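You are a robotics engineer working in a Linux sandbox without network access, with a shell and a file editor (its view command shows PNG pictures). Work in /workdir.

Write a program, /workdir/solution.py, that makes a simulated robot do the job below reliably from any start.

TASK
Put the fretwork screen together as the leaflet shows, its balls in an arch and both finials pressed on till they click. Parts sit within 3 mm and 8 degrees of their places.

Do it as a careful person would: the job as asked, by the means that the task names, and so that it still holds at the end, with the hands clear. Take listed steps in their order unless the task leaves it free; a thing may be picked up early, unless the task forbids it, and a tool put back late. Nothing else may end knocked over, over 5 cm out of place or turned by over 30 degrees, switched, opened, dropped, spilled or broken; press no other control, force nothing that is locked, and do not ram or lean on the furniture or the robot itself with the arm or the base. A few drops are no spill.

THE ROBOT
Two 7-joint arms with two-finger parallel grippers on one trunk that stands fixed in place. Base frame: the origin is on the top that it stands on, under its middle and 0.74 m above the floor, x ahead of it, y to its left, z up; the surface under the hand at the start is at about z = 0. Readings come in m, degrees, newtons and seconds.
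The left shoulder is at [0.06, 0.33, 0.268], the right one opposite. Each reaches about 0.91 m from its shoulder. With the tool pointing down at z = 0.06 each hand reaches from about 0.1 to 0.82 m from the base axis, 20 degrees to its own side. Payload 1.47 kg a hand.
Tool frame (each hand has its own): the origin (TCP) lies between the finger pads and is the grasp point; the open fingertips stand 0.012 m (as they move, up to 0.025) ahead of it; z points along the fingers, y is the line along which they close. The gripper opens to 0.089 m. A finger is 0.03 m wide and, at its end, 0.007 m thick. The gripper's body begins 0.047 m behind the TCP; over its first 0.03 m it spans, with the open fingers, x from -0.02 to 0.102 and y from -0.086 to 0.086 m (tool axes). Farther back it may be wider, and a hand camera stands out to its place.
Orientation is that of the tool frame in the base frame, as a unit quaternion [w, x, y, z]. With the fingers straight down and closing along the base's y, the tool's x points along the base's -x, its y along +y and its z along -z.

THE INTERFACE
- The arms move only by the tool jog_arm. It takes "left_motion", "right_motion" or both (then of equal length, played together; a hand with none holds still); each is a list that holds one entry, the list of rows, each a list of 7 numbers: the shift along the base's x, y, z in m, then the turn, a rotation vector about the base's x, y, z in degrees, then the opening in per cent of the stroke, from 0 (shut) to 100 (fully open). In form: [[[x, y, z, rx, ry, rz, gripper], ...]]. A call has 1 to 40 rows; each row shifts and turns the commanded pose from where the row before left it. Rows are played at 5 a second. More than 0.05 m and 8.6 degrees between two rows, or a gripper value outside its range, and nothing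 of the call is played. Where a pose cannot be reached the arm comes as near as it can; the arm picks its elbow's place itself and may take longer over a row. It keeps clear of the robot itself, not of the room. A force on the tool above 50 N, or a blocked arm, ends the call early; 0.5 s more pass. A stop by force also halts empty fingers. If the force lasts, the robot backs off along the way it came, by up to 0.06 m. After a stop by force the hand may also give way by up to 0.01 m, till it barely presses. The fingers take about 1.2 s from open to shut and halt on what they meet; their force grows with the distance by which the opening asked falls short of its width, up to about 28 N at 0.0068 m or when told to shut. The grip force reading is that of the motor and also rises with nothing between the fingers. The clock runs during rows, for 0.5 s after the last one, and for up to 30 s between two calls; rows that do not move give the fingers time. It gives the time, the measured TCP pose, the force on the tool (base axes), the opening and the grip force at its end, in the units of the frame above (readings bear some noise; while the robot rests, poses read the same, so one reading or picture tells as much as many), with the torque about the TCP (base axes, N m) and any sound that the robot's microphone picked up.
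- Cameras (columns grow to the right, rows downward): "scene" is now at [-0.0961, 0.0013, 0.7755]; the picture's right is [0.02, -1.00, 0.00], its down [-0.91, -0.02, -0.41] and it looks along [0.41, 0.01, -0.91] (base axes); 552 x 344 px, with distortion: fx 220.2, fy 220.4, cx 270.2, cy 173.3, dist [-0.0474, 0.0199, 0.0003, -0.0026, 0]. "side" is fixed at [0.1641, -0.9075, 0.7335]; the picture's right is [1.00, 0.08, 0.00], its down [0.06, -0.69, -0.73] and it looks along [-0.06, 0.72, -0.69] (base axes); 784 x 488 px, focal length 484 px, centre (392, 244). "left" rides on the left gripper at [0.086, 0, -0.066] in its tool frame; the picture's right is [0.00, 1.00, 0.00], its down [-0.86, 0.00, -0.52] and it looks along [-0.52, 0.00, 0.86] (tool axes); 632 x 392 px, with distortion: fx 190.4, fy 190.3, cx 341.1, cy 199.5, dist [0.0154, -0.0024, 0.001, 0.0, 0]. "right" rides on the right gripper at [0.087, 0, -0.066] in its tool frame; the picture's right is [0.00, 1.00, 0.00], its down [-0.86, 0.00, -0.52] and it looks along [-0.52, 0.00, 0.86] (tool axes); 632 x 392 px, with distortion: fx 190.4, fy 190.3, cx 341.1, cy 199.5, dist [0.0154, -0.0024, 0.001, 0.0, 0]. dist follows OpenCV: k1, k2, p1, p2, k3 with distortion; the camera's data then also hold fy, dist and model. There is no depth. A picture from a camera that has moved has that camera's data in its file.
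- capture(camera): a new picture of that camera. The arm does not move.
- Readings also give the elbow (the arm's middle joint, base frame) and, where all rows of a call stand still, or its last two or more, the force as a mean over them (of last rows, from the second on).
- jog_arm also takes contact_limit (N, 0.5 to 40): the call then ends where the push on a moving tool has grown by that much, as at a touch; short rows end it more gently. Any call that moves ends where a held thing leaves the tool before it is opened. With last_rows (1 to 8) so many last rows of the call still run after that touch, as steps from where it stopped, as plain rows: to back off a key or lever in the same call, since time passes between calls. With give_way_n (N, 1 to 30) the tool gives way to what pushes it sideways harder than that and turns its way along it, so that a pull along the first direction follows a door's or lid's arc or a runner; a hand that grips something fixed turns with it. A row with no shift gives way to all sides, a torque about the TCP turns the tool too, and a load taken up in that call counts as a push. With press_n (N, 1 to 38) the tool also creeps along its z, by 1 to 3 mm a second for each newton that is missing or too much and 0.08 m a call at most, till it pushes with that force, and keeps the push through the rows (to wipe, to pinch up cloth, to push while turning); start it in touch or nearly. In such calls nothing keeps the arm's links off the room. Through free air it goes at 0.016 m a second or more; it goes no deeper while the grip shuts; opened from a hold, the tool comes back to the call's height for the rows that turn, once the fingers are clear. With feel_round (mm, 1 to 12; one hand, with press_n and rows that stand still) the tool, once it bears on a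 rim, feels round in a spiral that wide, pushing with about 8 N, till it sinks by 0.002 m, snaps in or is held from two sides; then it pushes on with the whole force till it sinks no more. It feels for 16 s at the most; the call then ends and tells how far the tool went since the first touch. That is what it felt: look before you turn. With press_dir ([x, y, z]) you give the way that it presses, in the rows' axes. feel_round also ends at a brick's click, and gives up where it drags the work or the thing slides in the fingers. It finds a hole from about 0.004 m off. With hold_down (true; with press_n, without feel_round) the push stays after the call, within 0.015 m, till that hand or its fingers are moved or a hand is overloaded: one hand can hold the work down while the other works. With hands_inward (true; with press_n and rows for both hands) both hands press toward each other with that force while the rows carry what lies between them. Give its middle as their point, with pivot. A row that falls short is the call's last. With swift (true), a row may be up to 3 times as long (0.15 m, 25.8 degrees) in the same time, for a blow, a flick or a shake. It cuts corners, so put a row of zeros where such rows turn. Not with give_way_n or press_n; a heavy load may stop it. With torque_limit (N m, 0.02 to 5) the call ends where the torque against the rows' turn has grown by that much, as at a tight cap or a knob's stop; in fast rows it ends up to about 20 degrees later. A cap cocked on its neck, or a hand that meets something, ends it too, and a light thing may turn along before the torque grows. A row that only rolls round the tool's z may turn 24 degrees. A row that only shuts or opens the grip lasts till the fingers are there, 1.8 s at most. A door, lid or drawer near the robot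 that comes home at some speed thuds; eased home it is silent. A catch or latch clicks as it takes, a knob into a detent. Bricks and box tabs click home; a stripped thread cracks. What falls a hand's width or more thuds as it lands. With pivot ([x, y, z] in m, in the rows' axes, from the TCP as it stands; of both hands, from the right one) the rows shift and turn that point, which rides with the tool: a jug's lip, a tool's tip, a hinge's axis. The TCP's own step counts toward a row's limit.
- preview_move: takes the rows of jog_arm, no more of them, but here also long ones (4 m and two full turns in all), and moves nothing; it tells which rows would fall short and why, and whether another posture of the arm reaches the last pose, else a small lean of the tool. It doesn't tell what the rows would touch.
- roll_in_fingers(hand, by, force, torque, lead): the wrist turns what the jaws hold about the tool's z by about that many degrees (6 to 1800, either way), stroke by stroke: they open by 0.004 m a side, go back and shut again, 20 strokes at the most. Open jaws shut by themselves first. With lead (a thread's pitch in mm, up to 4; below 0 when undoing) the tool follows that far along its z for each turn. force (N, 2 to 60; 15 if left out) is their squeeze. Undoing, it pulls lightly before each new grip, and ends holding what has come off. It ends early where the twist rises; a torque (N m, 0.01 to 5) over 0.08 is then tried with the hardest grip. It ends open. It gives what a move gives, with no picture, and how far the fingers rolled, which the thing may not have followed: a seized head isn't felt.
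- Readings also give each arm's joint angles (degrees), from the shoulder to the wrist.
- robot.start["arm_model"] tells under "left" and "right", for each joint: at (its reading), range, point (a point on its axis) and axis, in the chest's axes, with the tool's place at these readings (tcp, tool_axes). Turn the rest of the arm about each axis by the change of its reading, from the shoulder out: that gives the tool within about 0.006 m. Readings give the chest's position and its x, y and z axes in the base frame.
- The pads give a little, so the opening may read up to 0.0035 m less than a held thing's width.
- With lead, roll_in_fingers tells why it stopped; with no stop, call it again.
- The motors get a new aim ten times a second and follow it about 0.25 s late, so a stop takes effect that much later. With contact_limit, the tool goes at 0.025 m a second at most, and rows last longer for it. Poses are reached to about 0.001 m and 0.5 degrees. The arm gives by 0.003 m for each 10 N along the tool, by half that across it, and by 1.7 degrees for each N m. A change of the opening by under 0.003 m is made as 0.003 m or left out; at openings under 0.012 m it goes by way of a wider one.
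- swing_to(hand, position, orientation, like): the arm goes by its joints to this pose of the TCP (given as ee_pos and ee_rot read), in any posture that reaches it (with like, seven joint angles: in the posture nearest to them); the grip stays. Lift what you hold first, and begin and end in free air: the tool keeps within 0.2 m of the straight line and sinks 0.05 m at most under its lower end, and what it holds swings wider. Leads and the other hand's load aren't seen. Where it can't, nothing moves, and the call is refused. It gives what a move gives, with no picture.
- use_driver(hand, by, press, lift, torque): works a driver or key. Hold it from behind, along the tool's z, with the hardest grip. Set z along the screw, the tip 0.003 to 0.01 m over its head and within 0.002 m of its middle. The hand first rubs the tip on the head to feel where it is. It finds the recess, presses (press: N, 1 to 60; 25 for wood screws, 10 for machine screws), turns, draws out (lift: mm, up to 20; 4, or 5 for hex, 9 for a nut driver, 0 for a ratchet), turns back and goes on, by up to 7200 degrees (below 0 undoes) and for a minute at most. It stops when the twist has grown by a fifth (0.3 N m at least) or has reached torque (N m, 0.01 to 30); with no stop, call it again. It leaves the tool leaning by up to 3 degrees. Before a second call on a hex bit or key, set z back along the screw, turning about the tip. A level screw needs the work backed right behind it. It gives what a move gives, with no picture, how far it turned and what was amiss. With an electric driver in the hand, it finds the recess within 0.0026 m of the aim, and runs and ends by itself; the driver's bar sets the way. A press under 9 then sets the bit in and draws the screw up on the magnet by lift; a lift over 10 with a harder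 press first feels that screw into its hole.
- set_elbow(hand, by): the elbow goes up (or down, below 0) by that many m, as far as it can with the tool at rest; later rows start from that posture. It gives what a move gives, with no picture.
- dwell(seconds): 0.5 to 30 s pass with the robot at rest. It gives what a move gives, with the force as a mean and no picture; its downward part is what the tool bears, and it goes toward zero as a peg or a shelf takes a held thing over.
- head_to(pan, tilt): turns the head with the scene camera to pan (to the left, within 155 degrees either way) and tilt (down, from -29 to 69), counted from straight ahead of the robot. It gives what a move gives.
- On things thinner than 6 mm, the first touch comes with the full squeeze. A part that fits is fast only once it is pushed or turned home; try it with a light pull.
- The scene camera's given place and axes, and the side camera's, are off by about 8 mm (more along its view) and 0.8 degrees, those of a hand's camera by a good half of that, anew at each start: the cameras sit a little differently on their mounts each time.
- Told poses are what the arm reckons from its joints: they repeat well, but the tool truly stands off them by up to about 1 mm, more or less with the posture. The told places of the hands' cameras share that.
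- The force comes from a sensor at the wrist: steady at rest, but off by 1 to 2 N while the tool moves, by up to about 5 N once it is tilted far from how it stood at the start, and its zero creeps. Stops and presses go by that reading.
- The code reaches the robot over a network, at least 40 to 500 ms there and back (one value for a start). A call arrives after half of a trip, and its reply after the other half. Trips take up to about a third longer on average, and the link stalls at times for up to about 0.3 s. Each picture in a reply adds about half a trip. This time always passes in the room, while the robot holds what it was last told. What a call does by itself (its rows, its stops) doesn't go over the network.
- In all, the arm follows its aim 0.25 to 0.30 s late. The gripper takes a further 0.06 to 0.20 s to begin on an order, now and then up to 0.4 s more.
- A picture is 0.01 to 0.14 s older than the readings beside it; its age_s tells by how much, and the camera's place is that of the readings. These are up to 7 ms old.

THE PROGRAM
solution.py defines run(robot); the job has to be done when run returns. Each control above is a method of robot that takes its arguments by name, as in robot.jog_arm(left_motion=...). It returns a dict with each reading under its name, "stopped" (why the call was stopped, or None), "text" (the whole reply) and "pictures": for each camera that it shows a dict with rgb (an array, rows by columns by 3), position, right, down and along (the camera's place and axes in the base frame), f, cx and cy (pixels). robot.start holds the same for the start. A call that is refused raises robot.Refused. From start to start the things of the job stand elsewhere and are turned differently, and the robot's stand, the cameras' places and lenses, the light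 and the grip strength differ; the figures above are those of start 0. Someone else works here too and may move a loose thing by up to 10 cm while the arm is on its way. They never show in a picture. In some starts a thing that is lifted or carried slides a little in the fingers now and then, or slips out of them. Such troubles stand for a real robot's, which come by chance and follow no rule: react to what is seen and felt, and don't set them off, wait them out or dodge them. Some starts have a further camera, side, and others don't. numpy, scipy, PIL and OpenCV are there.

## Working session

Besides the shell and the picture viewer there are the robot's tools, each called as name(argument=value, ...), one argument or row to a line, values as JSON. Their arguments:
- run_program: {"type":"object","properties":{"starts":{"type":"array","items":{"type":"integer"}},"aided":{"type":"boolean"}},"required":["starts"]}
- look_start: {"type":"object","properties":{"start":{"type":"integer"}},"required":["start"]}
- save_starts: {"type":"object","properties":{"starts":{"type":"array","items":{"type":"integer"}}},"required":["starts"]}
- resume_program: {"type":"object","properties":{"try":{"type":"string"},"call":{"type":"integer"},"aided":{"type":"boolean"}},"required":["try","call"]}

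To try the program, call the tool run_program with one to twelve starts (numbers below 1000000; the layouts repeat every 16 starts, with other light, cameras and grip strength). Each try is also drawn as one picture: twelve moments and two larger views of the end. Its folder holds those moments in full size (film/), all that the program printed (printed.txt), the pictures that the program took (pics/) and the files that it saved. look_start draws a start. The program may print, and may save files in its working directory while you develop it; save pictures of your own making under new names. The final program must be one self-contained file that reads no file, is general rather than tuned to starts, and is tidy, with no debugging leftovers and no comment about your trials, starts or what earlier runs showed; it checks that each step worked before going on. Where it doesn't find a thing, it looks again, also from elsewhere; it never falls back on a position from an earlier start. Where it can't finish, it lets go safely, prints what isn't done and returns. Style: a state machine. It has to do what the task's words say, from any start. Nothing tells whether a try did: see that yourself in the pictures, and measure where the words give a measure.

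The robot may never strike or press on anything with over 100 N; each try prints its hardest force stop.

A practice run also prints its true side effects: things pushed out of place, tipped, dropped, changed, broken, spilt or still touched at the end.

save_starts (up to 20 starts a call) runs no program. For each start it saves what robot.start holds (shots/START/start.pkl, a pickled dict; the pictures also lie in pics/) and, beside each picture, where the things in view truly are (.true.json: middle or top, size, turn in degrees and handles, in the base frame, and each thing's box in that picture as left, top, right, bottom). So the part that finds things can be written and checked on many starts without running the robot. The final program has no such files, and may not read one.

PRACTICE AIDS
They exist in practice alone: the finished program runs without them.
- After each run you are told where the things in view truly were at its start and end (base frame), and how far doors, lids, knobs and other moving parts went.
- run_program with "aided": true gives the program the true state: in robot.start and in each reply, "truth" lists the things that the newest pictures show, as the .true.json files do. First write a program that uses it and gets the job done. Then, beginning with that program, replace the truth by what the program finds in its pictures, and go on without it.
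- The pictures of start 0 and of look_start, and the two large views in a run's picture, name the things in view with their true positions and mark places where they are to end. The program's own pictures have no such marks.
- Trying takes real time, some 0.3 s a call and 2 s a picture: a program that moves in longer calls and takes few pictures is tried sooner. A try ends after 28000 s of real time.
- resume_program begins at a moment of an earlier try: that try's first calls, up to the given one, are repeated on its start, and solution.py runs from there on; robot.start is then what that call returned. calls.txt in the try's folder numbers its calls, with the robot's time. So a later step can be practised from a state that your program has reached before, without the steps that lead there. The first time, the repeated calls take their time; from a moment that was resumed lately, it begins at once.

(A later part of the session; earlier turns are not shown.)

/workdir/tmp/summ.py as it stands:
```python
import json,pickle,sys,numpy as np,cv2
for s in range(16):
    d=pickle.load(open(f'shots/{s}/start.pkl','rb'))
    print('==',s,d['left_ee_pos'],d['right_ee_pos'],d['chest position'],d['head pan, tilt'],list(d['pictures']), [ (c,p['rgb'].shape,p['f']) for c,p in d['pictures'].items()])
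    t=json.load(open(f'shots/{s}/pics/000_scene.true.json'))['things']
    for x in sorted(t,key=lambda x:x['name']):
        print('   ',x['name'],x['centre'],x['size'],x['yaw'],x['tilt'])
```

run_program(
  starts=[40,41,42,43,44,45,46,47,48,49,50,51],
  aided=true,
)

```text
start 40: the program ran to its end; ended at 1123 s after 746 calls; force stops 0; side effects: none; picture: runs/030_start40/film.png
truly, at the start (base frame, m): low spindle middle [0.231, 0.421, 0.086], turned -63.0 degrees; maple ball middle [0.095, 0.075, 0.016], turned -138.0 degrees; middle spindle middle [0.177, 0.528, 0.086], turned -63.0 degrees; maple ball middle [0.233, -0.196, 0.028], turned 166.0 degrees; high spindle middle [0.258, 0.367, 0.086], turned -63.0 degrees; maple ball middle [0.168, -0.361, 0.017], turned -106.0 degrees; middle spindle middle [0.204, 0.474, 0.086], turned -63.0 degrees; maple ball middle [0.116, -0.249, 0.016], turned -89.0 degrees; low spindle middle [0.284, 0.481, 0.086], turned -63.0 degrees; maple ball middle [0.227, -0.489, 0.016], turned 139.0 degrees; end post middle [0.251, 0.548, 0.095], turned -63.0 degrees; end post middle [0.318, 0.414, 0.095], turned -63.0 degrees; top rail middle [0.426, 0.147, 0.009], turned 40.0 degrees; acorn finial middle [0.315, -0.411, 0.024], turned 103.0 degrees; acorn finial middle [0.097, -0.128, 0.012], turned -53.0 degrees; leaflet middle [0.486, -0.24, 0.133], turned -96.0 degrees
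truly, at the end (base frame, m): low spindle middle [0.191, -0.05, 0.086], turned -79.0 degrees; maple ball middle [0.19, -0.001, 0.094], turned -10.0 degrees; middle spindle middle [0.19, 0.1, 0.086], turned 145.0 degrees; maple ball middle [0.19, 0.15, 0.068], turned 77.0 degrees; high spindle middle [0.19, 0.05, 0.086], turned -103.0 degrees; maple ball middle [0.191, 0.05, 0.12], turned -54.0 degrees; middle spindle middle [0.191, 0.0, 0.086], turned 162.0 degrees; maple ball middle [0.191, 0.1, 0.094], turned 47.0 degrees; low spindle middle [0.191, 0.15, 0.086], turned 180.0 degrees; maple ball middle [0.191, -0.05, 0.068], turned 95.0 degrees; end post middle [0.191, 0.205, 0.095], turned 1.0 degrees; end post middle [0.191, -0.105, 0.095], turned -90.0 degrees; top rail middle [0.191, 0.05, 0.16], turned 90.0 degrees; acorn finial middle [0.191, -0.105, 0.189], turned -54.0 degrees; acorn finial middle [0.191, 0.204, 0.189], turned -15.0 degrees

start 41: the program ran to its end; ended at 1054 s after 529 calls; force stops 0; side effects: none; picture: runs/030_start41/film.png
truly, at the start (base frame, m): low spindle middle [0.316, 0.265, 0.086], turned -105.0 degrees; maple ball middle [0.197, -0.577, 0.028], turned -174.0 degrees; middle spindle middle [0.348, 0.381, 0.086], turned -105.0 degrees; maple ball middle [0.262, -0.434, 0.028], turned -113.0 degrees; high spindle middle [0.301, 0.207, 0.086], turned -105.0 degrees; maple ball middle [0.336, -0.563, 0.016], turned -117.0 degrees; middle spindle middle [0.332, 0.323, 0.086], turned -105.0 degrees; maple ball middle [0.337, -0.475, 0.016], turned 34.0 degrees; low spindle middle [0.397, 0.274, 0.086], turned -105.0 degrees; maple ball middle [0.119, -0.574, 0.016], turned 170.0 degrees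; end post middle [0.416, 0.346, 0.095], turned -105.0 degrees; end post middle [0.377, 0.202, 0.095], turned -105.0 degrees; top rail middle [0.307, -0.078, 0.009], turned -88.0 degrees; acorn finial middle [0.318, -0.316, 0.012], turned -36.0 degrees; acorn finial middle [0.219, -0.642, 0.012], turned 45.0 degrees; leaflet middle [0.514, -0.339, 0.133], turned -90.0 degrees
truly, at the end (base frame, m): low spindle middle [0.191, -0.2, 0.086], turned -165.0 degrees; maple ball middle [0.191, -0.15, 0.094], turned -74.0 degrees; middle spindle middle [0.191, -0.051, 0.086], turned -75.0 degrees; maple ball middle [0.19, -0.101, 0.12], turned -22.0 degrees; high spindle middle [0.19, -0.101, 0.086], turned -107.0 degrees; maple ball middle [0.191, -0.201, 0.068], turned -39.0 degrees; middle spindle middle [0.19, -0.15, 0.086], turned -172.0 degrees; maple ball middle [0.19, -0.051, 0.094], turned 4.0 degrees; low spindle middle [0.191, -0.001, 0.086], turned -138.0 degrees; maple ball middle [0.191, -0.001, 0.068], turned 173.0 degrees; end post middle [0.19, 0.055, 0.095], turned 180.0 degrees; end post middle [0.19, -0.255, 0.095], turned 180.0 degrees; top rail middle [0.19, -0.1, 0.16], turned -90.0 degrees; acorn finial middle [0.19, 0.055, 0.189], turned -2.0 degrees; acorn finial middle [0.19, -0.255, 0.189], turned 74.0 degrees

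start 42: the program ran to its end; ended at 896 s after 613 calls; force stops 0; side effects: none; picture: runs/030_start42/film.png
truly, at the start (base frame, m): low spindle middle [0.257, 0.324, 0.086], turned -110.0 degrees; maple ball middle [0.327, -0.552, 0.016], turned -33.0 degrees; middle spindle middle [0.297, 0.437, 0.086], turned -110.0 degrees; maple ball middle [0.304, -0.245, 0.016], turned 131.0 degrees; high spindle middle [0.236, 0.267, 0.086], turned -110.0 degrees; maple ball middle [0.154, -0.577, 0.016], turned -172.0 degrees; middle spindle middle [0.277, 0.38, 0.086], turned -110.0 degrees; maple ball middle [0.122, -0.496, 0.016], turned 92.0 degrees; low spindle middle [0.337, 0.326, 0.086], turned -110.0 degrees; maple ball middle [0.174, -0.282, 0.028], turned -73.0 degrees; end post middle [0.363, 0.397, 0.095], turned -110.0 degrees; end post middle [0.312, 0.256, 0.095], turned -110.0 degrees; top rail middle [0.323, -0.016, 0.009], turned -90.0 degrees; acorn finial middle [0.125, -0.224, 0.012], turned -170.0 degrees; acorn finial middle [0.258, -0.516, 0.024], turned -93.0 degrees; drying block middle [0.302, 0.339, 0.013], turned -110.0 degrees
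truly, at the end (base frame, m): low spindle middle [0.191, -0.15, 0.086], turned -138.0 degrees; maple ball middle [0.191, -0.101, 0.094], turned -36.0 degrees; middle spindle middle [0.19, 0.0, 0.086], turned -111.0 degrees; maple ball middle [0.191, -0.051, 0.12], turned 146.0 degrees; high spindle middle [0.191, -0.05, 0.086], turned -78.0 degrees; maple ball middle [0.191, 0.049, 0.068], turned 165.0 degrees; middle spindle middle [0.19, -0.1, 0.086], turned -113.0 degrees; maple ball middle [0.191, -0.151, 0.068], turned 63.0 degrees; low spindle middle [0.19, 0.05, 0.086], turned -139.0 degrees; maple ball middle [0.19, 0.0, 0.094], turned -55.0 degrees; end post middle [0.19, 0.105, 0.095], turned 180.0 degrees; end post middle [0.191, -0.205, 0.095], turned -180.0 degrees; top rail middle [0.191, -0.05, 0.16], turned -90.0 degrees; acorn finial middle [0.19, 0.105, 0.189], turned -17.0 degrees; acorn finial middle [0.191, -0.205, 0.189], turned -80.0 degrees

start 43: the program ran to its end; ended at 935 s after 613 calls; force stops 0; side effects: none; picture: runs/030_start43/film.png
truly, at the start (base frame, m): low spindle middle [0.217, 0.237, 0.086], turned -112.0 degrees; maple ball middle [0.116, -0.42, 0.017], turned 54.0 degrees; middle spindle middle [0.261, 0.349, 0.086], turned -112.0 degrees; maple ball middle [0.108, -0.588, 0.016], turned -10.0 degrees; high spindle middle [0.195, 0.181, 0.086], turned -112.0 degrees; maple ball middle [0.324, -0.542, 0.016], turned 52.0 degrees; middle spindle middle [0.239, 0.293, 0.086], turned -112.0 degrees; maple ball middle [0.273, -0.676, 0.016], turned 168.0 degrees; low spindle middle [0.298, 0.237, 0.086], turned -112.0 degrees; maple ball middle [0.306, -0.317, 0.016], turned 156.0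 degrees; end post middle [0.326, 0.307, 0.095], turned -112.0 degrees; end post middle [0.27, 0.168, 0.095], turned -112.0 degrees; top rail middle [0.311, -0.092, 0.009], turned 97.0 degrees; acorn finial middle [0.255, -0.622, 0.024], turned -118.0 degrees; acorn finial middle [0.109, -0.459, 0.012], turned -84.0 degrees; bottom rail middle [0.19, -0.15, 0.013], turned -90.0 degrees
truly, at the end (base frame, m): low spindle middle [0.19, -0.25, 0.086], turned -72.0 degrees; maple ball middle [0.19, -0.151, 0.12], turned -56.0 degrees; middle spindle middle [0.19, -0.1, 0.086], turned -146.0 degrees; maple ball middle [0.191, -0.05, 0.068], turned -33.0 degrees; high spindle middle [0.19, -0.151, 0.086], turned -125.0 degrees; maple ball middle [0.191, -0.2, 0.094], turned -121.0 degrees; middle spindle middle [0.191, -0.201, 0.086], turned -155.0 degrees; maple ball middle [0.191, -0.251, 0.068], turned -113.0 degrees; low spindle middle [0.191, -0.05, 0.086], turned -112.0 degrees; maple ball middle [0.191, -0.101, 0.094], turned 136.0 degrees; end post middle [0.191, 0.004, 0.095], turned -90.0 degrees; end post middle [0.19, -0.305, 0.095], turned -180.0 degrees; top rail middle [0.191, -0.15, 0.16], turned 90.0 degrees; acorn finial middle [0.19, -0.305, 0.189], turned -71.0 degrees; acorn finial middle [0.191, 0.004, 0.189], turned -142.0 degrees

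start 44: the program ran to its end; ended at 945 s after 555 calls; force stops 0; side effects: none; picture: runs/030_start44/film.png
truly, at the start (base frame, m): low spindle middle [0.292, 0.168, 0.086], turned -62.0 degrees; maple ball middle [0.34, -0.54, 0.016], turned -125.0 degrees; middle spindle middle [0.236, 0.274, 0.086], turned -62.0 degrees; maple ball middle [0.334, -0.463, 0.016], turned 45.0 degrees; high spindle middle [0.321, 0.115, 0.086], turned -62.0 degrees; maple ball middle [0.347, -0.655, 0.016], turned 180.0 degrees; middle spindle middle [0.264, 0.221, 0.086], turned -62.0 degrees; maple ball middle [0.135, -0.688, 0.016], turned 139.0 degrees; low spindle middle [0.345, 0.229, 0.086], turned -62.0 degrees; maple ball middle [0.108, -0.606, 0.016], turned 105.0 degrees; end post middle [0.31, 0.296, 0.095], turned -62.0 degrees; end post middle [0.38, 0.163, 0.095], turned -62.0 degrees; top rail middle [0.312, -0.146, 0.009], turned -91.0 degrees; acorn finial middle [0.229, -0.661, 0.012], turned 37.0 degrees; acorn finial middle [0.09, -0.456, 0.012], turned 69.0 degrees; bottom rail middle [0.19, -0.15, 0.013], turned -90.0 degrees
truly, at the end (base frame, m): low spindle middle [0.19, -0.251, 0.086], turned -18.0 degrees; maple ball middle [0.19, -0.1, 0.094], turned -78.0 degrees; middle spindle middle [0.19, -0.1, 0.086], turned -48.0 degrees; maple ball middle [0.191, -0.151, 0.12], turned 75.0 degrees; high spindle middle [0.19, -0.151, 0.086], turned 13.0 degrees; maple ball middle [0.19, -0.051, 0.068], turned -81.0 degrees; middle spindle middle [0.19, -0.201, 0.086], turned -77.0 degrees; maple ball middle [0.19, -0.251, 0.068], turned -145.0 degrees; low spindle middle [0.19, -0.05, 0.086], turned -75.0 degrees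; maple ball middle [0.191, -0.201, 0.094], turned -170.0 degrees; end post middle [0.19, 0.005, 0.095], turned -90.0 degrees; end post middle [0.191, -0.306, 0.095], turned -90.0 degrees; top rail middle [0.191, -0.15, 0.16], turned -90.0 degrees; acorn finial middle [0.19, 0.005, 0.189], turned 10.0 degrees; acorn finial middle [0.191, -0.306, 0.189], turned -63.0 degrees

start 45: the program ran to its end; ended at 914 s after 589 calls; force stops 0; side effects: none; picture: runs/030_start45/film.png
truly, at the start (base frame, m): low spindle middle [0.276, 0.154, 0.086], turned -80.0 degrees; maple ball middle [0.126, -0.192, 0.016], turned 133.0 degrees; middle spindle middle [0.255, 0.272, 0.086], turned -80.0 degrees; maple ball middle [0.111, -0.619, 0.016], turned 24.0 degrees; high spindle middle [0.287, 0.095, 0.086], turned -80.0 degrees; maple ball middle [0.343, -0.555, 0.016], turned 158.0 degrees; middle spindle middle [0.266, 0.213, 0.086], turned -80.0 degrees; maple ball middle [0.188, -0.583, 0.028], turned 0.0 degrees; low spindle middle [0.345, 0.197, 0.086], turned -80.0 degrees; maple ball middle [0.246, -0.415, 0.028], turned 55.0 degrees; end post middle [0.331, 0.271, 0.095], turned -80.0 degrees; end post middle [0.358, 0.123, 0.095], turned -80.0 degrees; top rail middle [0.257, -0.159, 0.009], turned -90.0 degrees; acorn finial middle [0.349, -0.323, 0.012], turned -82.0 degrees; acorn finial middle [0.106, -0.474, 0.012], turned -144.0 degrees; bottom rail middle [0.19, -0.15, 0.013], turned -90.0 degrees
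truly, at the end (base frame, m): low spindle middle [0.191, -0.25, 0.086], turned -20.0 degrees; maple ball middle [0.19, -0.15, 0.12], turned 44.0 degrees; middle spindle middle [0.191, -0.1, 0.086], turned 122.0 degrees; maple ball middle [0.19, -0.25, 0.068], turned 24.0 degrees; high spindle middle [0.191, -0.15, 0.086], turned -109.0 degrees; maple ball middle [0.191, -0.2, 0.094], turned -172.0 degrees; middle spindle middle [0.19, -0.2, 0.086], turned -151.0 degrees; maple ball middle [0.191, -0.051, 0.068], turned 22.0 degrees; low spindle middle [0.19, -0.05, 0.086], turned -81.0 degrees; maple ball middle [0.191, -0.1, 0.094], turned 166.0 degrees; end post middle [0.191, 0.005, 0.095], turned -90.0 degrees; end post middle [0.19, -0.305, 0.095], turned 0.0 degrees; top rail middle [0.19, -0.15, 0.16], turned -90.0 degrees; acorn finial middle [0.191, 0.006, 0.189], turned 28.0 degrees; acorn finial middle [0.19, -0.305, 0.189], turned -63.0 degrees

start 46: the program ran to its end; ended at 844 s after 503 calls; force stops 0; side effects: none; picture: runs/030_start46/film.png
truly, at the start (base frame, m): low spindle middle [0.268, 0.306, 0.086], turned -58.0 degrees; maple ball middle [0.246, -0.263, 0.016], turned -23.0 degrees; middle spindle middle [0.204, 0.408, 0.086], turned -58.0 degrees; maple ball middle [0.24, -0.584, 0.016], turned 72.0 degrees; high spindle middle [0.299, 0.255, 0.086], turned -58.0 degrees; maple ball middle [0.331, -0.451, 0.016], turned 135.0 degrees; middle spindle middle [0.236, 0.357, 0.086], turned -58.0 degrees; maple ball middle [0.318, -0.354, 0.016], turned -136.0 degrees; low spindle middle [0.316, 0.371, 0.086], turned -58.0 degrees; maple ball middle [0.34, -0.546, 0.016], turned 25.0 degrees; end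 post middle [0.276, 0.435, 0.095], turned -58.0 degrees; end post middle [0.355, 0.307, 0.095], turned -58.0 degrees; top rail middle [0.305, 0.003, 0.009], turned -92.0 degrees; acorn finial middle [0.243, -0.528, 0.024], turned -54.0 degrees; acorn finial middle [0.173, -0.582, 0.012], turned -170.0 degrees; bottom rail middle [0.19, -0.05, 0.013], turned -90.0 degrees
truly, at the end (base frame, m): low spindle middle [0.191, -0.15, 0.086], turned -55.0 degrees; maple ball middle [0.19, -0.05, 0.12], turned -9.0 degrees; middle spindle middle [0.19, 0.0, 0.086], turned -137.0 degrees; maple ball middle [0.191, -0.15, 0.068], turned 67.0 degrees; high spindle middle [0.19, -0.05, 0.086], turned -58.0 degrees; maple ball middle [0.191, -0.1, 0.094], turned 86.0 degrees; middle spindle middle [0.19, -0.1, 0.086], turned -146.0 degrees; maple ball middle [0.191, 0.0, 0.094], turned -91.0 degrees; low spindle middle [0.19, 0.05, 0.086], turned -77.0 degrees; maple ball middle [0.191, 0.049, 0.068], turned 89.0 degrees; end post middle [0.191, 0.105, 0.095], turned -180.0 degrees; end post middle [0.191, -0.205, 0.095], turned -90.0 degrees; top rail middle [0.19, -0.05, 0.16], turned -90.0 degrees; acorn finial middle [0.191, 0.105, 0.189], turned -25.0 degrees; acorn finial middle [0.191, -0.205, 0.189], turned -66.0 degrees

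start 47: the program ran to its end; ended at 912 s after 612 calls; force stops 0; side effects: none; picture: runs/030_start47/film.png
truly, at the start (base frame, m): low spindle middle [0.315, 0.474, 0.086], turned -83.0 degrees; maple ball middle [0.351, 0.158, 0.016], turned 178.0 degrees; middle spindle middle [0.3, 0.593, 0.086], turned -83.0 degrees; maple ball middle [0.341, -0.211, 0.016], turned 100.0 degrees; high spindle middle [0.323, 0.415, 0.086], turned -83.0 degrees; maple ball middle [0.091, -0.061, 0.016], turned -180.0 degrees; middle spindle middle [0.307, 0.534, 0.086], turned -83.0 degrees; maple ball middle [0.096, -0.232, 0.016], turned 86.0 degrees; low spindle middle [0.386, 0.514, 0.086], turned -83.0 degrees; maple ball middle [0.263, -0.354, 0.016], turned 165.0 degrees; end post middle [0.376, 0.588, 0.095], turned -83.0 degrees; end post middle [0.395, 0.439, 0.095], turned -83.0 degrees; top rail middle [0.279, 0.143, 0.009], turned -85.0 degrees; acorn finial middle [0.22, -0.281, 0.024], turned 76.0 degrees; acorn finial middle [0.093, -0.168, 0.012], turned 82.0 degrees; leaflet middle [0.506, -0.177, 0.133], turned -90.0 degrees
truly, at the end (base frame, m): low spindle middle [0.19, 0.049, 0.086], turned -161.0 degrees; maple ball middle [0.189, 0.149, 0.12], turned 85.0 degrees; middle spindle middle [0.19, 0.199, 0.086], turned -146.0 degrees; maple ball middle [0.19, 0.1, 0.094], turned 62.0 degrees; high spindle middle [0.19, 0.149, 0.086], turned 111.0 degrees; maple ball middle [0.19, 0.199, 0.094], turned 118.0 degrees; middle spindle middle [0.19, 0.099, 0.086], turned -133.0 degrees; maple ball middle [0.189, 0.249, 0.068], turned -81.0 degrees; low spindle middle [0.19, 0.249, 0.086], turned 157.0 degrees; maple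 ball middle [0.189, 0.049, 0.068], turned -31.0 degrees; end post middle [0.19, 0.305, 0.095], turned 0.0 degrees; end post middle [0.19, -0.005, 0.095], turned -90.0 degrees; top rail middle [0.19, 0.15, 0.16], turned -90.0 degrees; acorn finial middle [0.19, -0.005, 0.189], turned -67.0 degrees; acorn finial middle [0.19, 0.304, 0.189], turned -5.0 degrees

start 48: the program ran to its end; ended at 798 s after 542 calls; force stops 0; side effects: none; picture: runs/030_start48/film.png
truly, at the start (base frame, m): low spindle middle [0.205, 0.377, 0.086], turned -82.0 degrees; maple ball middle [0.11, -0.024, 0.016], turned -161.0 degrees; middle spindle middle [0.189, 0.496, 0.086], turned -82.0 degrees; maple ball middle [0.128, -0.219, 0.016], turned -135.0 degrees; high spindle middle [0.213, 0.317, 0.086], turned -82.0 degrees; maple ball middle [0.219, -0.42, 0.028], turned -123.0 degrees; middle spindle middle [0.197, 0.436, 0.086], turned -82.0 degrees; maple ball middle [0.36, -0.559, 0.017], turned -100.0 degrees; low spindle middle [0.276, 0.416, 0.086], turned -82.0 degrees; maple ball middle [0.132, -0.528, 0.016], turned 92.0 degrees; end post middle [0.266, 0.491, 0.095], turned -82.0 degrees; end post middle [0.285, 0.342, 0.095], turned -82.0 degrees; top rail middle [0.327, -0.015, 0.009], turned 85.0 degrees; acorn finial middle [0.242, -0.533, 0.012], turned 28.0 degrees; acorn finial middle [0.323, -0.312, 0.012], turned 139.0 degrees; leaflet middle [0.484, -0.329, 0.133], turned -89.0 degrees
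truly, at the end (base frame, m): low spindle middle [0.19, -0.1, 0.086], turned 160.0 degrees; maple ball middle [0.19, 0.049, 0.094], turned -115.0 degrees; middle spindle middle [0.19, 0.05, 0.086], turned 128.0 degrees; maple ball middle [0.19, -0.051, 0.094], turned -164.0 degrees; high spindle middle [0.19, 0.0, 0.086], turned -115.0 degrees; maple ball middle [0.191, 0.1, 0.068], turned -71.0 degrees; middle spindle middle [0.19, -0.05, 0.086], turned -148.0 degrees; maple ball middle [0.19, -0.001, 0.12], turned -61.0 degrees; low spindle middle [0.19, 0.1, 0.086], turned -127.0 degrees; maple ball middle [0.19, -0.101, 0.068], turned -128.0 degrees; end post middle [0.19, 0.155, 0.095], turned 180.0 degrees; end post middle [0.19, -0.155, 0.095], turned 180.0 degrees; top rail middle [0.19, 0.0, 0.16], turned 90.0 degrees; acorn finial middle [0.19, -0.155, 0.189], turned 40.0 degrees; acorn finial middle [0.19, 0.155, 0.189], turned -3.0 degrees

start 49: the program ran to its end; ended at 920 s after 603 calls; force stops 0; side effects: none; picture: runs/030_start49/film.png
truly, at the start (base frame, m): low spindle middle [0.284, 0.264, 0.086], turned -98.0 degrees; maple ball middle [0.123, -0.451, 0.016], turned -41.0 degrees; middle spindle middle [0.301, 0.383, 0.086], turned -98.0 degrees; maple ball middle [0.33, -0.292, 0.016], turned -33.0 degrees; high spindle middle [0.275, 0.204, 0.086], turned -98.0 degrees; maple ball middle [0.119, -0.554, 0.016], turned -144.0 degrees; middle spindle middle [0.292, 0.323, 0.086], turned -98.0 degrees; maple ball middle [0.192, -0.578, 0.016], turned 120.0 degrees; low spindle middle [0.362, 0.283, 0.086], turned -98.0 degrees; maple ball middle [0.208, -0.454, 0.028], turned -155.0 degrees; end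 post middle [0.373, 0.357, 0.095], turned -98.0 degrees; end post middle [0.352, 0.209, 0.095], turned -98.0 degrees; top rail middle [0.275, -0.041, 0.009], turned -94.0 degrees; acorn finial middle [0.145, -0.237, 0.012], turned -88.0 degrees; acorn finial middle [0.347, -0.486, 0.012], turned 169.0 degrees; leaflet middle [0.48, -0.408, 0.133], turned -89.0 degrees
truly, at the end (base frame, m): low spindle middle [0.19, -0.15, 0.086], turned -132.0 degrees; maple ball middle [0.19, -0.1, 0.094], turned 94.0 degrees; middle spindle middle [0.19, 0.0, 0.086], turned -84.0 degrees; maple ball middle [0.19, -0.051, 0.12], turned 11.0 degrees; high spindle middle [0.19, -0.051, 0.086], turned -82.0 degrees; maple ball middle [0.191, 0.05, 0.068], turned -14.0 degrees; middle spindle middle [0.19, -0.1, 0.086], turned -145.0 degrees; maple ball middle [0.19, -0.151, 0.068], turned -141.0 degrees; low spindle middle [0.19, 0.05, 0.086], turned -134.0 degrees; maple ball middle [0.19, 0.0, 0.094], turned -47.0 degrees; end post middle [0.191, 0.105, 0.095], turned 180.0 degrees; end post middle [0.19, -0.205, 0.095], turned 180.0 degrees; top rail middle [0.19, -0.05, 0.16], turned -90.0 degrees; acorn finial middle [0.191, 0.105, 0.189], turned 119.0 degrees; acorn finial middle [0.19, -0.205, 0.189], turned -162.0 degrees

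start 50: the program ran to its end; ended at 846 s after 554 calls; force stops 0; side effects: none; picture: runs/030_start50/film.png
truly, at the start (base frame, m): low spindle middle [0.176, 0.177, 0.086], turned -89.0 degrees; maple ball middle [0.163, -0.69, 0.016], turned -172.0 degrees; middle spindle middle [0.175, 0.297, 0.086], turned -89.0 degrees; maple ball middle [0.278, -0.544, 0.028], turned -159.0 degrees; high spindle middle [0.176, 0.117, 0.086], turned -89.0 degrees; maple ball middle [0.323, -0.636, 0.016], turned -2.0 degrees; middle spindle middle [0.175, 0.237, 0.086], turned -89.0 degrees; maple ball middle [0.329, -0.431, 0.016], turned -46.0 degrees; low spindle middle [0.25, 0.208, 0.086], turned -89.0 degrees; maple ball middle [0.119, -0.481, 0.016], turned -176.0 degrees; end post middle [0.25, 0.283, 0.095], turned -89.0 degrees; end post middle [0.251, 0.133, 0.095], turned -89.0 degrees; top rail middle [0.296, -0.132, 0.009], turned -89.0 degrees; acorn finial middle [0.231, -0.415, 0.024], turned 37.0 degrees; acorn finial middle [0.116, -0.574, 0.012], turned 104.0 degrees; bottom rail middle [0.19, -0.15, 0.013], turned -90.0 degrees
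truly, at the end (base frame, m): low spindle middle [0.19, -0.25, 0.086], turned 18.0 degrees; maple ball middle [0.19, -0.25, 0.068], turned -107.0 degrees; middle spindle middle [0.19, -0.1, 0.086], turned -89.0 degrees; maple ball middle [0.191, -0.201, 0.094], turned -146.0 degrees; high spindle middle [0.19, -0.15, 0.086], turned -76.0 degrees; maple ball middle [0.19, -0.05, 0.068], turned 105.0 degrees; middle spindle middle [0.19, -0.2, 0.086], turned -14.0 degrees; maple ball middle [0.191, -0.15, 0.12], turned -31.0 degrees; low spindle middle [0.19, -0.05, 0.086], turned -122.0 degrees; maple ball middle [0.19, -0.1, 0.094], turned 5.0 degrees; end post middle [0.19, 0.005, 0.095], turned -89.0 degrees; end post middle [0.191, -0.305, 0.095], turned -90.0 degrees; top rail middle [0.19, -0.15, 0.16], turned -90.0 degrees; acorn finial middle [0.19, 0.005, 0.189], turned -158.0 degrees; acorn finial middle [0.191, -0.305, 0.189], turned -49.0 degrees

start 51: the program did not end by itself; ended at 95 s after 78 calls; force stops 0; side effects: none; picture: runs/030_start51/film.png
truly, at the start (base frame, m): low spindle middle [0.185, 0.254, 0.086], turned -83.0 degrees; maple ball middle [0.122, -0.249, 0.016], turned -165.0 degrees; middle spindle middle [0.171, 0.374, 0.086], turned -83.0 degrees; maple ball middle [0.246, -0.493, 0.028], turned 59.0 degrees; high spindle middle [0.192, 0.195, 0.086], turned -83.0 degrees; maple ball middle [0.256, -0.324, 0.028], turned -31.0 degrees; middle spindle middle [0.178, 0.314, 0.086], turned -83.0 degrees; maple ball middle [0.328, -0.436, 0.016], turned 79.0 degrees; low spindle middle [0.256, 0.293, 0.086], turned -83.0 degrees; maple ball middle [0.242, -0.577, 0.016], turned -156.0 degrees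; end post middle [0.247, 0.367, 0.095], turned -83.0 degrees; end post middle [0.264, 0.219, 0.095], turned -83.0 degrees; top rail middle [0.26, -0.038, 0.009], turned -95.0 degrees; acorn finial middle [0.114, -0.416, 0.012], turned 86.0 degrees; acorn finial middle [0.13, -0.522, 0.012], turned 110.0 degrees; bottom rail middle [0.19, -0.05, 0.013], turned -90.0 degrees
truly, at the end (base frame, m): low spindle middle [0.185, 0.254, 0.086], turned -83.0 degrees; maple ball middle [0.122, -0.249, 0.016], turned -165.0 degrees; middle spindle middle [0.171, 0.374, 0.086], turned -83.0 degrees; maple ball middle [0.246, -0.493, 0.028], turned 59.0 degrees; high spindle middle [0.192, 0.195, 0.086], turned -83.0 degrees; maple ball middle [0.256, -0.324, 0.028], turned -31.0 degrees; middle spindle middle [0.178, 0.314, 0.086], turned -83.0 degrees; maple ball middle [0.328, -0.436, 0.016], turned 79.0 degrees; low spindle middle [0.256, 0.293, 0.086], turned -83.0 degrees; maple ball middle [0.242, -0.577, 0.016], turned -156.0 degrees; end post middle [0.247, 0.367, 0.095], turned -83.0 degrees; end post middle [0.264, 0.219, 0.095], turned -83.0 degrees; top rail middle [0.26, -0.038, 0.009], turned -95.0 degrees; acorn finial middle [0.114, -0.416, 0.012], turned 86.0 degrees; acorn finial middle [0.13, -0.522, 0.012], turned 110.0 degrees; drying block middle [0.218, 0.289, 0.013], turned -83.0 degrees
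```

```bash
cd /workdir/runs/030_start51; ls -la . | head -20; tail -20 printed.txt; echo ---; tail -20 out.txt; echo ---; tail -5 calls.txt | cut -c1-300; cat /workdir/dev/main.py; cat /workdir/dev/rec.py
```

```text
total 1428
drwxr-xr-x  4 agent agent    4096 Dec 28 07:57 .
drwxr-xr-x 92 agent agent    4096 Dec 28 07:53 ..
-rw-r--r--  1 agent agent    1475 Jan  1  1970 calls.txt
drwxr-xr-x  2 agent agent    4096 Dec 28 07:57 film
-rw-r--r--  1 agent agent 1306394 Jan  1  1970 film.png
-rw-r--r--  1 agent agent    1541 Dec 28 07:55 out.txt
drwxr-xr-x  2 agent agent    4096 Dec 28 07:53 pics
-rw-r--r--  1 agent agent       0 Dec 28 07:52 printed.txt
-rw-r--r--  1 agent agent  130445 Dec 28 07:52 solution.py
---
   preview: every row is in reach
   preview: every row is in reach
   preview: every row is in reach
   preview: every row is in reach
   preview: every row is in reach
   calibrated left q0.96 [ 0.1902 -0.0506 -0.    ] 89.91
   preview: every row is in reach
   upright low spindle [0.1846 0.2548] [np.float64(0.79), np.float64(0.68), np.float64(0.58), np.float64(0.06)] 90
   upright middle spindle [0.1776 0.3143] [np.float64(0.68), np.float64(0.82), np.float64(0.7), np.float64(0.07)] 1
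   upright low spindle [0.2557 0.2931] [np.float64(0.76), np.float64(0.67), np.float64(0.57), np.float64(0.09)] 90
   upright middle spindle [0.1704 0.374 ] [np.float64(0.65), np.float64(0.8), np.float64(0.67), np.float64(0.06)] 89
   upright post [0.2646 0.2185] [np.float64(0.13), np.float64(0.15), np.float64(0.17), np.float64(0.66)] 6
   upright post [0.2473 0.3676] [np.float64(0.12), np.float64(0.12), np.float64(0.12), np.float64(0.78)] 7
   upright high spindle [0.1918 0.1951] [np.float64(0.59), np.float64(0.64), np.float64(0.79), np.float64(0.06)] 1
   block 1.02 q0.67 [0.217 0.288]
   block -2.00 q0.00 [0.041 0.117]
   top rail 1.38 q0.83 [ 0.26  -0.039]
   top rail 0.60 q0.45 [0.277 0.164]
   board 1.11 q0.76 [ 0.23  -0.411]
   board 0.58 q0.44 [ 0.222 -0.046]
---
74 91.5 s capture
75 91.8 s preview_move
76 93.8 s jog_arm
77 94.7 s jog_arm
78 94.8 s capture


def run(robot):
    robot = Recorder(robot)
    job = Job(robot)
    try:
        job.run()
    except Exception:
        builtins.print("CRASH", traceback.format_exc()[-80:])
        print(traceback.format_exc())
    print('end', job.body.readings['clock'])
    robot.save()


# DEV<
import pickle, time, traceback, builtins
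_out = None


def print(*a, **k):
    global _out
    _out = _out or open('out.txt', 'w')
    builtins.print(*a, file=_out, flush=True)


class Recorder:
    def __init__(self, robot):
        self.robot, self.start, self.Refused, self.log = robot, robot.start, robot.Refused, []
        self.log.append(('start', {}, self.pack(robot.start)))

    def pack(self, reply):
        reply = dict(reply)
        if reply.get('pictures'):
            reply['pictures'] = {c: {**p, 'rgb': cv2.imencode('.png', np.asarray(p['rgb']))[1]} for c, p in reply['pictures'].items()}
        return reply

    def __getattr__(self, name):
        def call(**kw):
            try:
                reply = getattr(self.robot, name)(**kw)
            except self.Refused as e:
                self.log.append((name, kw, str(e)))
                raise
            self.log.append((name, kw, self.pack(reply)))
            return reply
        return call

    def note(self, *a):
        self.log.append(('note', a, None))

    def save(self):
        pickle.dump(self.log, open('log.pkl', 'wb'))
# DEV>
```

```bash
cd /workdir/dev; python3 summ.py '030_*' 12 2>&1 | cut -c1-200 | head -120; df -h /workdir /tmp; free -m
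```

```text
030_start48 ['The screen is together.'] end 798.1 | put90 sea104 
030_start49 ['The screen is together.'] end 919.9 | put90 sea103 put126 sea137 put537 sea548 
030_start50 ['The screen is together.'] end 846.3 | [78 there is no room to grip finial] sea78 sea90 [314 ball is no longer where it was] sea321 ref490 
030_start51 []    board 0.58 q0.44 [ 0.222 -0.046] |  
030_start40 ['The screen is together.'] end 1122.8 | sea78 sea90 put117 sea128 put154 slid154 sea167 put192 sea205 [536 top rail is no longer where it was] sea543 [630 finial is no longer where it was
030_start41 ['The screen is together.'] end 1053.2 | sea79 RIM132 
030_start42 ['The screen is together.'] end 895.7 | put93 sea108 RIM159 ref371x8 [371 right hand cannot get there] ref381x6 [381 right hand cannot get there] ref389x8 [389 right hand cannot get there]
030_start43 ['The screen is together.'] end 935.2 | sea78 sea90 sea104 sea118 sea130 sea141 put163 sea175 slid533 
030_start44 ['The screen is together.'] end 944.7 | [228 left hand did not get through: stopped in row 1] sea231 [252 left hand did not get through: stopped in row 5] [256 left hand did not get throug
030_start45 ['The screen is together.'] end 914.4 | put90 sea103 put131 sea144 RIM193 
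030_start46 ['The screen is together.'] end 843.9 |  
030_start47 ['The screen is together.'] end 912.2 | put87 sea100 [189 something is in way of low spindle] sea197 slid397 [480 right hand cannot get there] [481 right hand cannot get there] [483 right 
Filesystem      Size  Used Avail Use% Mounted on
/dev/vda        252G  7.5G   74G  10% /
/dev/vda        252G  7.5G   74G  10% /
               total        used        free      shared  buff/cache   available
Mem:            3984         400        3226          13         594        3584
Swap:              0           0           0
```

```bash
cd /workdir/src; sed -n 110,227p 30_vision.py; grep -n "\.colours\|\.masks\|\.flow(\|\.rgb\|\.robot\[" *.py | cut -c1-170
```

```text
            dx, dy = (cv2.Sobel(self.colours, cv2.CV_32F, *order, scale=0.125) for order in ((1, 0), (0, 1)))
            xx, xy, yy = ((a * b).sum(-1) for a, b in ((dx, dx), (dx, dy), (dy, dy)))
            flow = np.dstack([xx - yy, 2 * xy]) / (cv2.GaussianBlur(xx + yy, (0, 0), 1.0) + 0.025 ** 2)[..., None]
            self.flows[blur] = cv2.GaussianBlur(np.clip(flow, -1.2, 1.2), (0, 0), blur)
        return self.flows[blur]

    def edges(self, shape, T, solids=()):
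        """The visible edge points of a shape at a pose in the camera's frame, with their pixels and normals."""
        eye = inverse(T)[:3, 3]
        points, normals, kinds = shape.outline(eye)
        seen, planes = apply(T, points), normals @ T[:3, :3].T
        pixels = self.pixels(seen)
        keep = self.shows(seen, pixels)
        if len(solids):
            keep &= ~hidden(self.eye, apply(self.T, seen), solids)
        return seen[keep], pixels[keep], unit(planes[keep, :2]), kinds[keep]

    def match(self, colour, pixels, normals, kinds, reach):
        """How far along its normal the picture has each edge, in pixels, and how clear it is there."""
        offsets = np.arange(-np.ceil(reach.max()) - 2, np.ceil(reach.max()) + 2.1, 0.5)
        places = pixels[:, None] + offsets[:, None] * normals[:, None]
        colours, own = sample(self.colours, places), sample(self.masks[colour], places)
        change = colours[:, 5:-3] - colours[:, 3:-5]
        within, beyond, offsets = own[:, :-8], own[:, 8:], offsets[4:-4]
        gate = np.select([kinds[:, None] == HOLE, kinds[:, None] == SHARP],
                         [np.where(change[..., 0] > 0, 1.0, 0.15), 0.1 + 0.6 * within * beyond],
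                         (0.15 + 0.85 * within) * (1 - 0.4 * beyond))
        strength = np.linalg.norm(change, axis=-1)
        peaks = (strength[:, 1:-1] >= strength[:, :-2]) & (strength[:, 1:-1] > strength[:, 2:])
        merit = peaks * (np.sqrt(strength) * gate * np.exp(-0.7 * (offsets / reach[:, None]) ** 2)
                         * (np.abs(offsets) <= reach[:, None]))[:, 1:-1]
        rows, best = np.arange(len(pixels)), merit.argmax(1) + 1
        before, peak, after = (strength[rows, best + i] for i in (-1, 0, 1))
        shift = np.clip(0.25 * (before - after) / np.minimum(before - 2 * peak + after, -1e-6), -0.5, 0.5)
        return offsets[best] + shift, (merit.max(1) > 0) * ramp(peak, 0.015, 0.06) * np.minimum(1.6 * gate[rows, best], 1)


def hidden(eye, points, solids):
    """Which points one of the solids hides from the eye."""
    blocked = np.zeros(len(points), bool)
    if len(points):
        low, high = np.minimum(points.min(0), eye), np.maximum(points.max(0), eye)
        ends = points + 0.003 * unit(eye - points)
        for solid in solids:
            if np.all(low < solid.high) and np.all(high > solid.low):
                start, half = (eye - solid.T[:3, 3]) @ solid.T[:3, :3], solid.half + 0.9 * solid.radius
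                way = (ends - eye) @ solid.T[:3, :3] + 1e-12
                a, b = (-half - start) / way, (half - start) / way
                blocked |= np.maximum(np.minimum(a, b).max(1), 0) < np.minimum(np.maximum(a, b).min(1), 1)
    return blocked


class Fit:
    """The pose at which a shape's edges best meet those in some views.

    spread: how far the pose may be off, three shifts in mm and three turns in degrees about the pivot.
    mount: the same for a camera mount that all the views share.  Each view may also wobble on its own."""

    def __init__(self, shape, T, views, spread, reach=0.004, solids=(), pivot=None, mount=(1e-3,) * 6):
        self.shape, self.views, self.solids, self.first = shape, views, solids, T
        self.pivot = apply(T, shape.middle) if pivot is None else pivot
        scale = np.repeat([1e-3, np.pi / 180], 3)
        spreads = np.concatenate([spread * scale, mount * scale] + [np.repeat(v.wobble, 3) * scale for v in views])
        self.state = np.zeros(len(spreads))
        for share in (1, 1, 0.6, 0.4, 0.25, 0.1, 0.1):
            self.solve(reach * share, spreads)
        self.mount = twist_pose(self.state[6:12])
        self.judge()

    @property
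    def T(self):
        return shifted(twist_pose(self.state[:6]) @ shifted(self.first, -self.pivot), self.pivot)

    def camera(self, i):
        return self.views[i].T @ twist_pose(self.state[6:12] + self.state[12 + 6 * i:18 + 6 * i])

    def edges(self, i):
        return self.views[i].edges(self.shape, inverse(self.camera(i)) @ self.T, self.solids)

    def solve(self, reach, spreads):
        matches = []
        for i, view in enumerate(self.views):
            seen, pixels, normals, kinds = self.edges(i)
            if len(seen) > 3:
                gain = view.focal[0] / seen[:, 2]
                span = np.clip(reach * gain, 2, 16)
                offsets, trust = view.match(self.shape.colour, pixels, normals, kinds, span)
                pull = gain[:, None] * np.column_stack([normals, -(normals * seen[:, :2]).sum(1) / seen[:, 2]])
                camera, J = self.camera(i), np.zeros((len(seen), len(spreads)))
                J[:, :3] = pull @ camera[:3, :3].T
                J[:, 3:6] = np.cross(apply(camera, seen) - self.pivot - self.state[:3], J[:, :3])
                J[:, 6:12] = J[:, 12 + 6 * i:18 + 6 * i] = -np.hstack([pull, np.cross(seen, pull)])
                matches.append((J * spreads, offsets, trust, span))
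        if matches:
            J, offsets, trust, span = (np.concatenate(column) for column in zip(*matches))
            step = np.zeros(len(spreads))
            for width in (1.0, 0.5, 0.3, 0.25):
                weights = trust / (1 + ((offsets - J @ step) / (width * span)) ** 2) ** 2
                step = np.linalg.solve(J.T * weights @ J + np.eye(len(step)), J.T * weights @ offsets - self.state / spreads)
            self.state += step * spreads

    def judge(self):
        """seen: how many edge points show; quality: their share that the pictures bear out."""
        self.seen, borne = 0, 0.0
        for i, view in enumerate(self.views):
            _, pixels, normals, kinds = self.edges(i)
            pixels, normals, kinds = (a[kinds != SHARP] for a in (pixels, normals, kinds))
            if len(pixels) > 3:
                offsets, trust = view.match(self.shape.colour, pixels, normals, kinds, np.full(len(pixels), 2.0))
                aligned = ramp((sample(view.flow(0.6), pixels + offsets[:, None] * normals) * doubled(normals)).sum(1), 0.1, 0.5)
                self.seen += len(pixels)
                borne += (trust * aligned * ramp(np.abs(offsets), 1.5, 0.7)).sum()
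        self.quality = borne / max(self.seen, 20)


def doubled(normals):
    x, y = np.moveaxis(normals, -1, 0)
    return np.stack([x * x - y * y, 2 * x * y], -1)
30_vision.py:35:        self.rgb, self.T, self.wobble = np.asarray(picture['rgb']), T, np.array(wobble)
30_vision.py:39:        self.robot = np.full(self.rgb.shape[:2], 9.0, np.float32)
30_vision.py:40:        self.colours, self.masks, self.flows = None, {}, {}
30_vision.py:69:        return inside & (self.robot[row, column] > np.linalg.norm(seen, axis=-1) - 0.002)
30_vision.py:85:        rgb = sample(cv2.GaussianBlur(self.rgb.astype(np.float32), (0, 0), 1.5), pixels[shown])
30_vision.py:98:        redder, yellower = np.moveaxis(hues(self.rgb) - white.astype(np.float32), -1, 0)
30_vision.py:101:        glaring = ramp(cv2.blur(self.rgb.max(-1).astype(np.float32), (3, 3)), 215, 240) * ramp(yellower, 0.02, 0.09)
30_vision.py:103:        self.masks = {'red': red, 'wall': wall, 'pale': tinted * rest, 'plain': (1 - tinted) * rest}
30_vision.py:104:        rgb = self.rgb * np.exp([-white[0], 0, white[1]]) / np.percentile(self.rgb[..., 1], 80)
30_vision.py:105:        self.colours = cv2.GaussianBlur((rgb @ np.array([[0.33, 1.4, 0], [0.34, -1.4, 1.0], [0.33, 0, -1.0]])).astype(np.float32), (0, 0), 0.6)
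30_vision.py:110:            dx, dy = (cv2.Sobel(self.colours, cv2.CV_32F, *order, scale=0.125) for order in ((1, 0), (0, 1)))
30_vision.py:131:        colours, own = sample(self.colours, places), sample(self.masks[colour], places)
30_vision.py:219:                aligned = ramp((sample(view.flow(0.6), pixels + offsets[:, None] * normals) * doubled(normals)).sum(1), 0.1, 0.5)
40_find.py:17:        votes += shown * sample(view.masks[colour], pixels)
40_find.py:83:            contrast = sample(view.masks['plain'], inner) - sample(view.masks['plain'], outer)
40_find.py:84:            edge = (sample(view.flow(1.2), (inner + outer) / 2) * doubled(unit(outer - inner))).sum(-1)
40_find.py:107:            flow = view.flow(1.0 if np.linalg.norm(view.eye - middle) > 0.22 else 2.0)
40_find.py:113:                    inside = sample(view.masks[shape.colour], pixels - 2.5 * normals + shifts)
40_find.py:141:        light = np.log(np.maximum(view.colours[..., 0], 0.02))
40_find.py:143:        edge = np.maximum(-(sample(view.flow(1.0), middle) * doubled(along)).sum(-1), 0)
40_find.py:167:        red = sample(view.masks['red'], pixels)
```

```bash
cd /workdir/dev; python3 summ.py '030_start4[0247]' 60 2>&1 | cut -c1-1500
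```

```text
030_start40 ['The screen is together.'] end 1122.8 | sea78 sea90 put117 sea128 put154 slid154 sea167 put192 sea205 [536 top rail is no longer where it was] sea543 [630 finial is no longer where it was] sea639 ref662x2 [662 right hand cannot get there] ref668x2 [668 right hand cannot get there] ref672x2 [672 right hand cannot get there] put676 sea689 
030_start42 ['The screen is together.'] end 895.7 | put93 sea108 RIM159 ref371x8 [371 right hand cannot get there] ref381x6 [381 right hand cannot get there] ref389x8 [389 right hand cannot get there] put399 sea412 
030_start44 ['The screen is together.'] end 944.7 | [228 left hand did not get through: stopped in row 1] sea231 [252 left hand did not get through: stopped in row 5] [256 left hand did not get through: stopped in row 2] put485 sea498 
030_start47 ['The screen is together.'] end 912.2 | put87 sea100 [189 something is in way of low spindle] sea197 slid397 [480 right hand cannot get there] [481 right hand cannot get there] [483 right hand cannot get there] put485 slid485 ref485x2 slid485 sea518 
```

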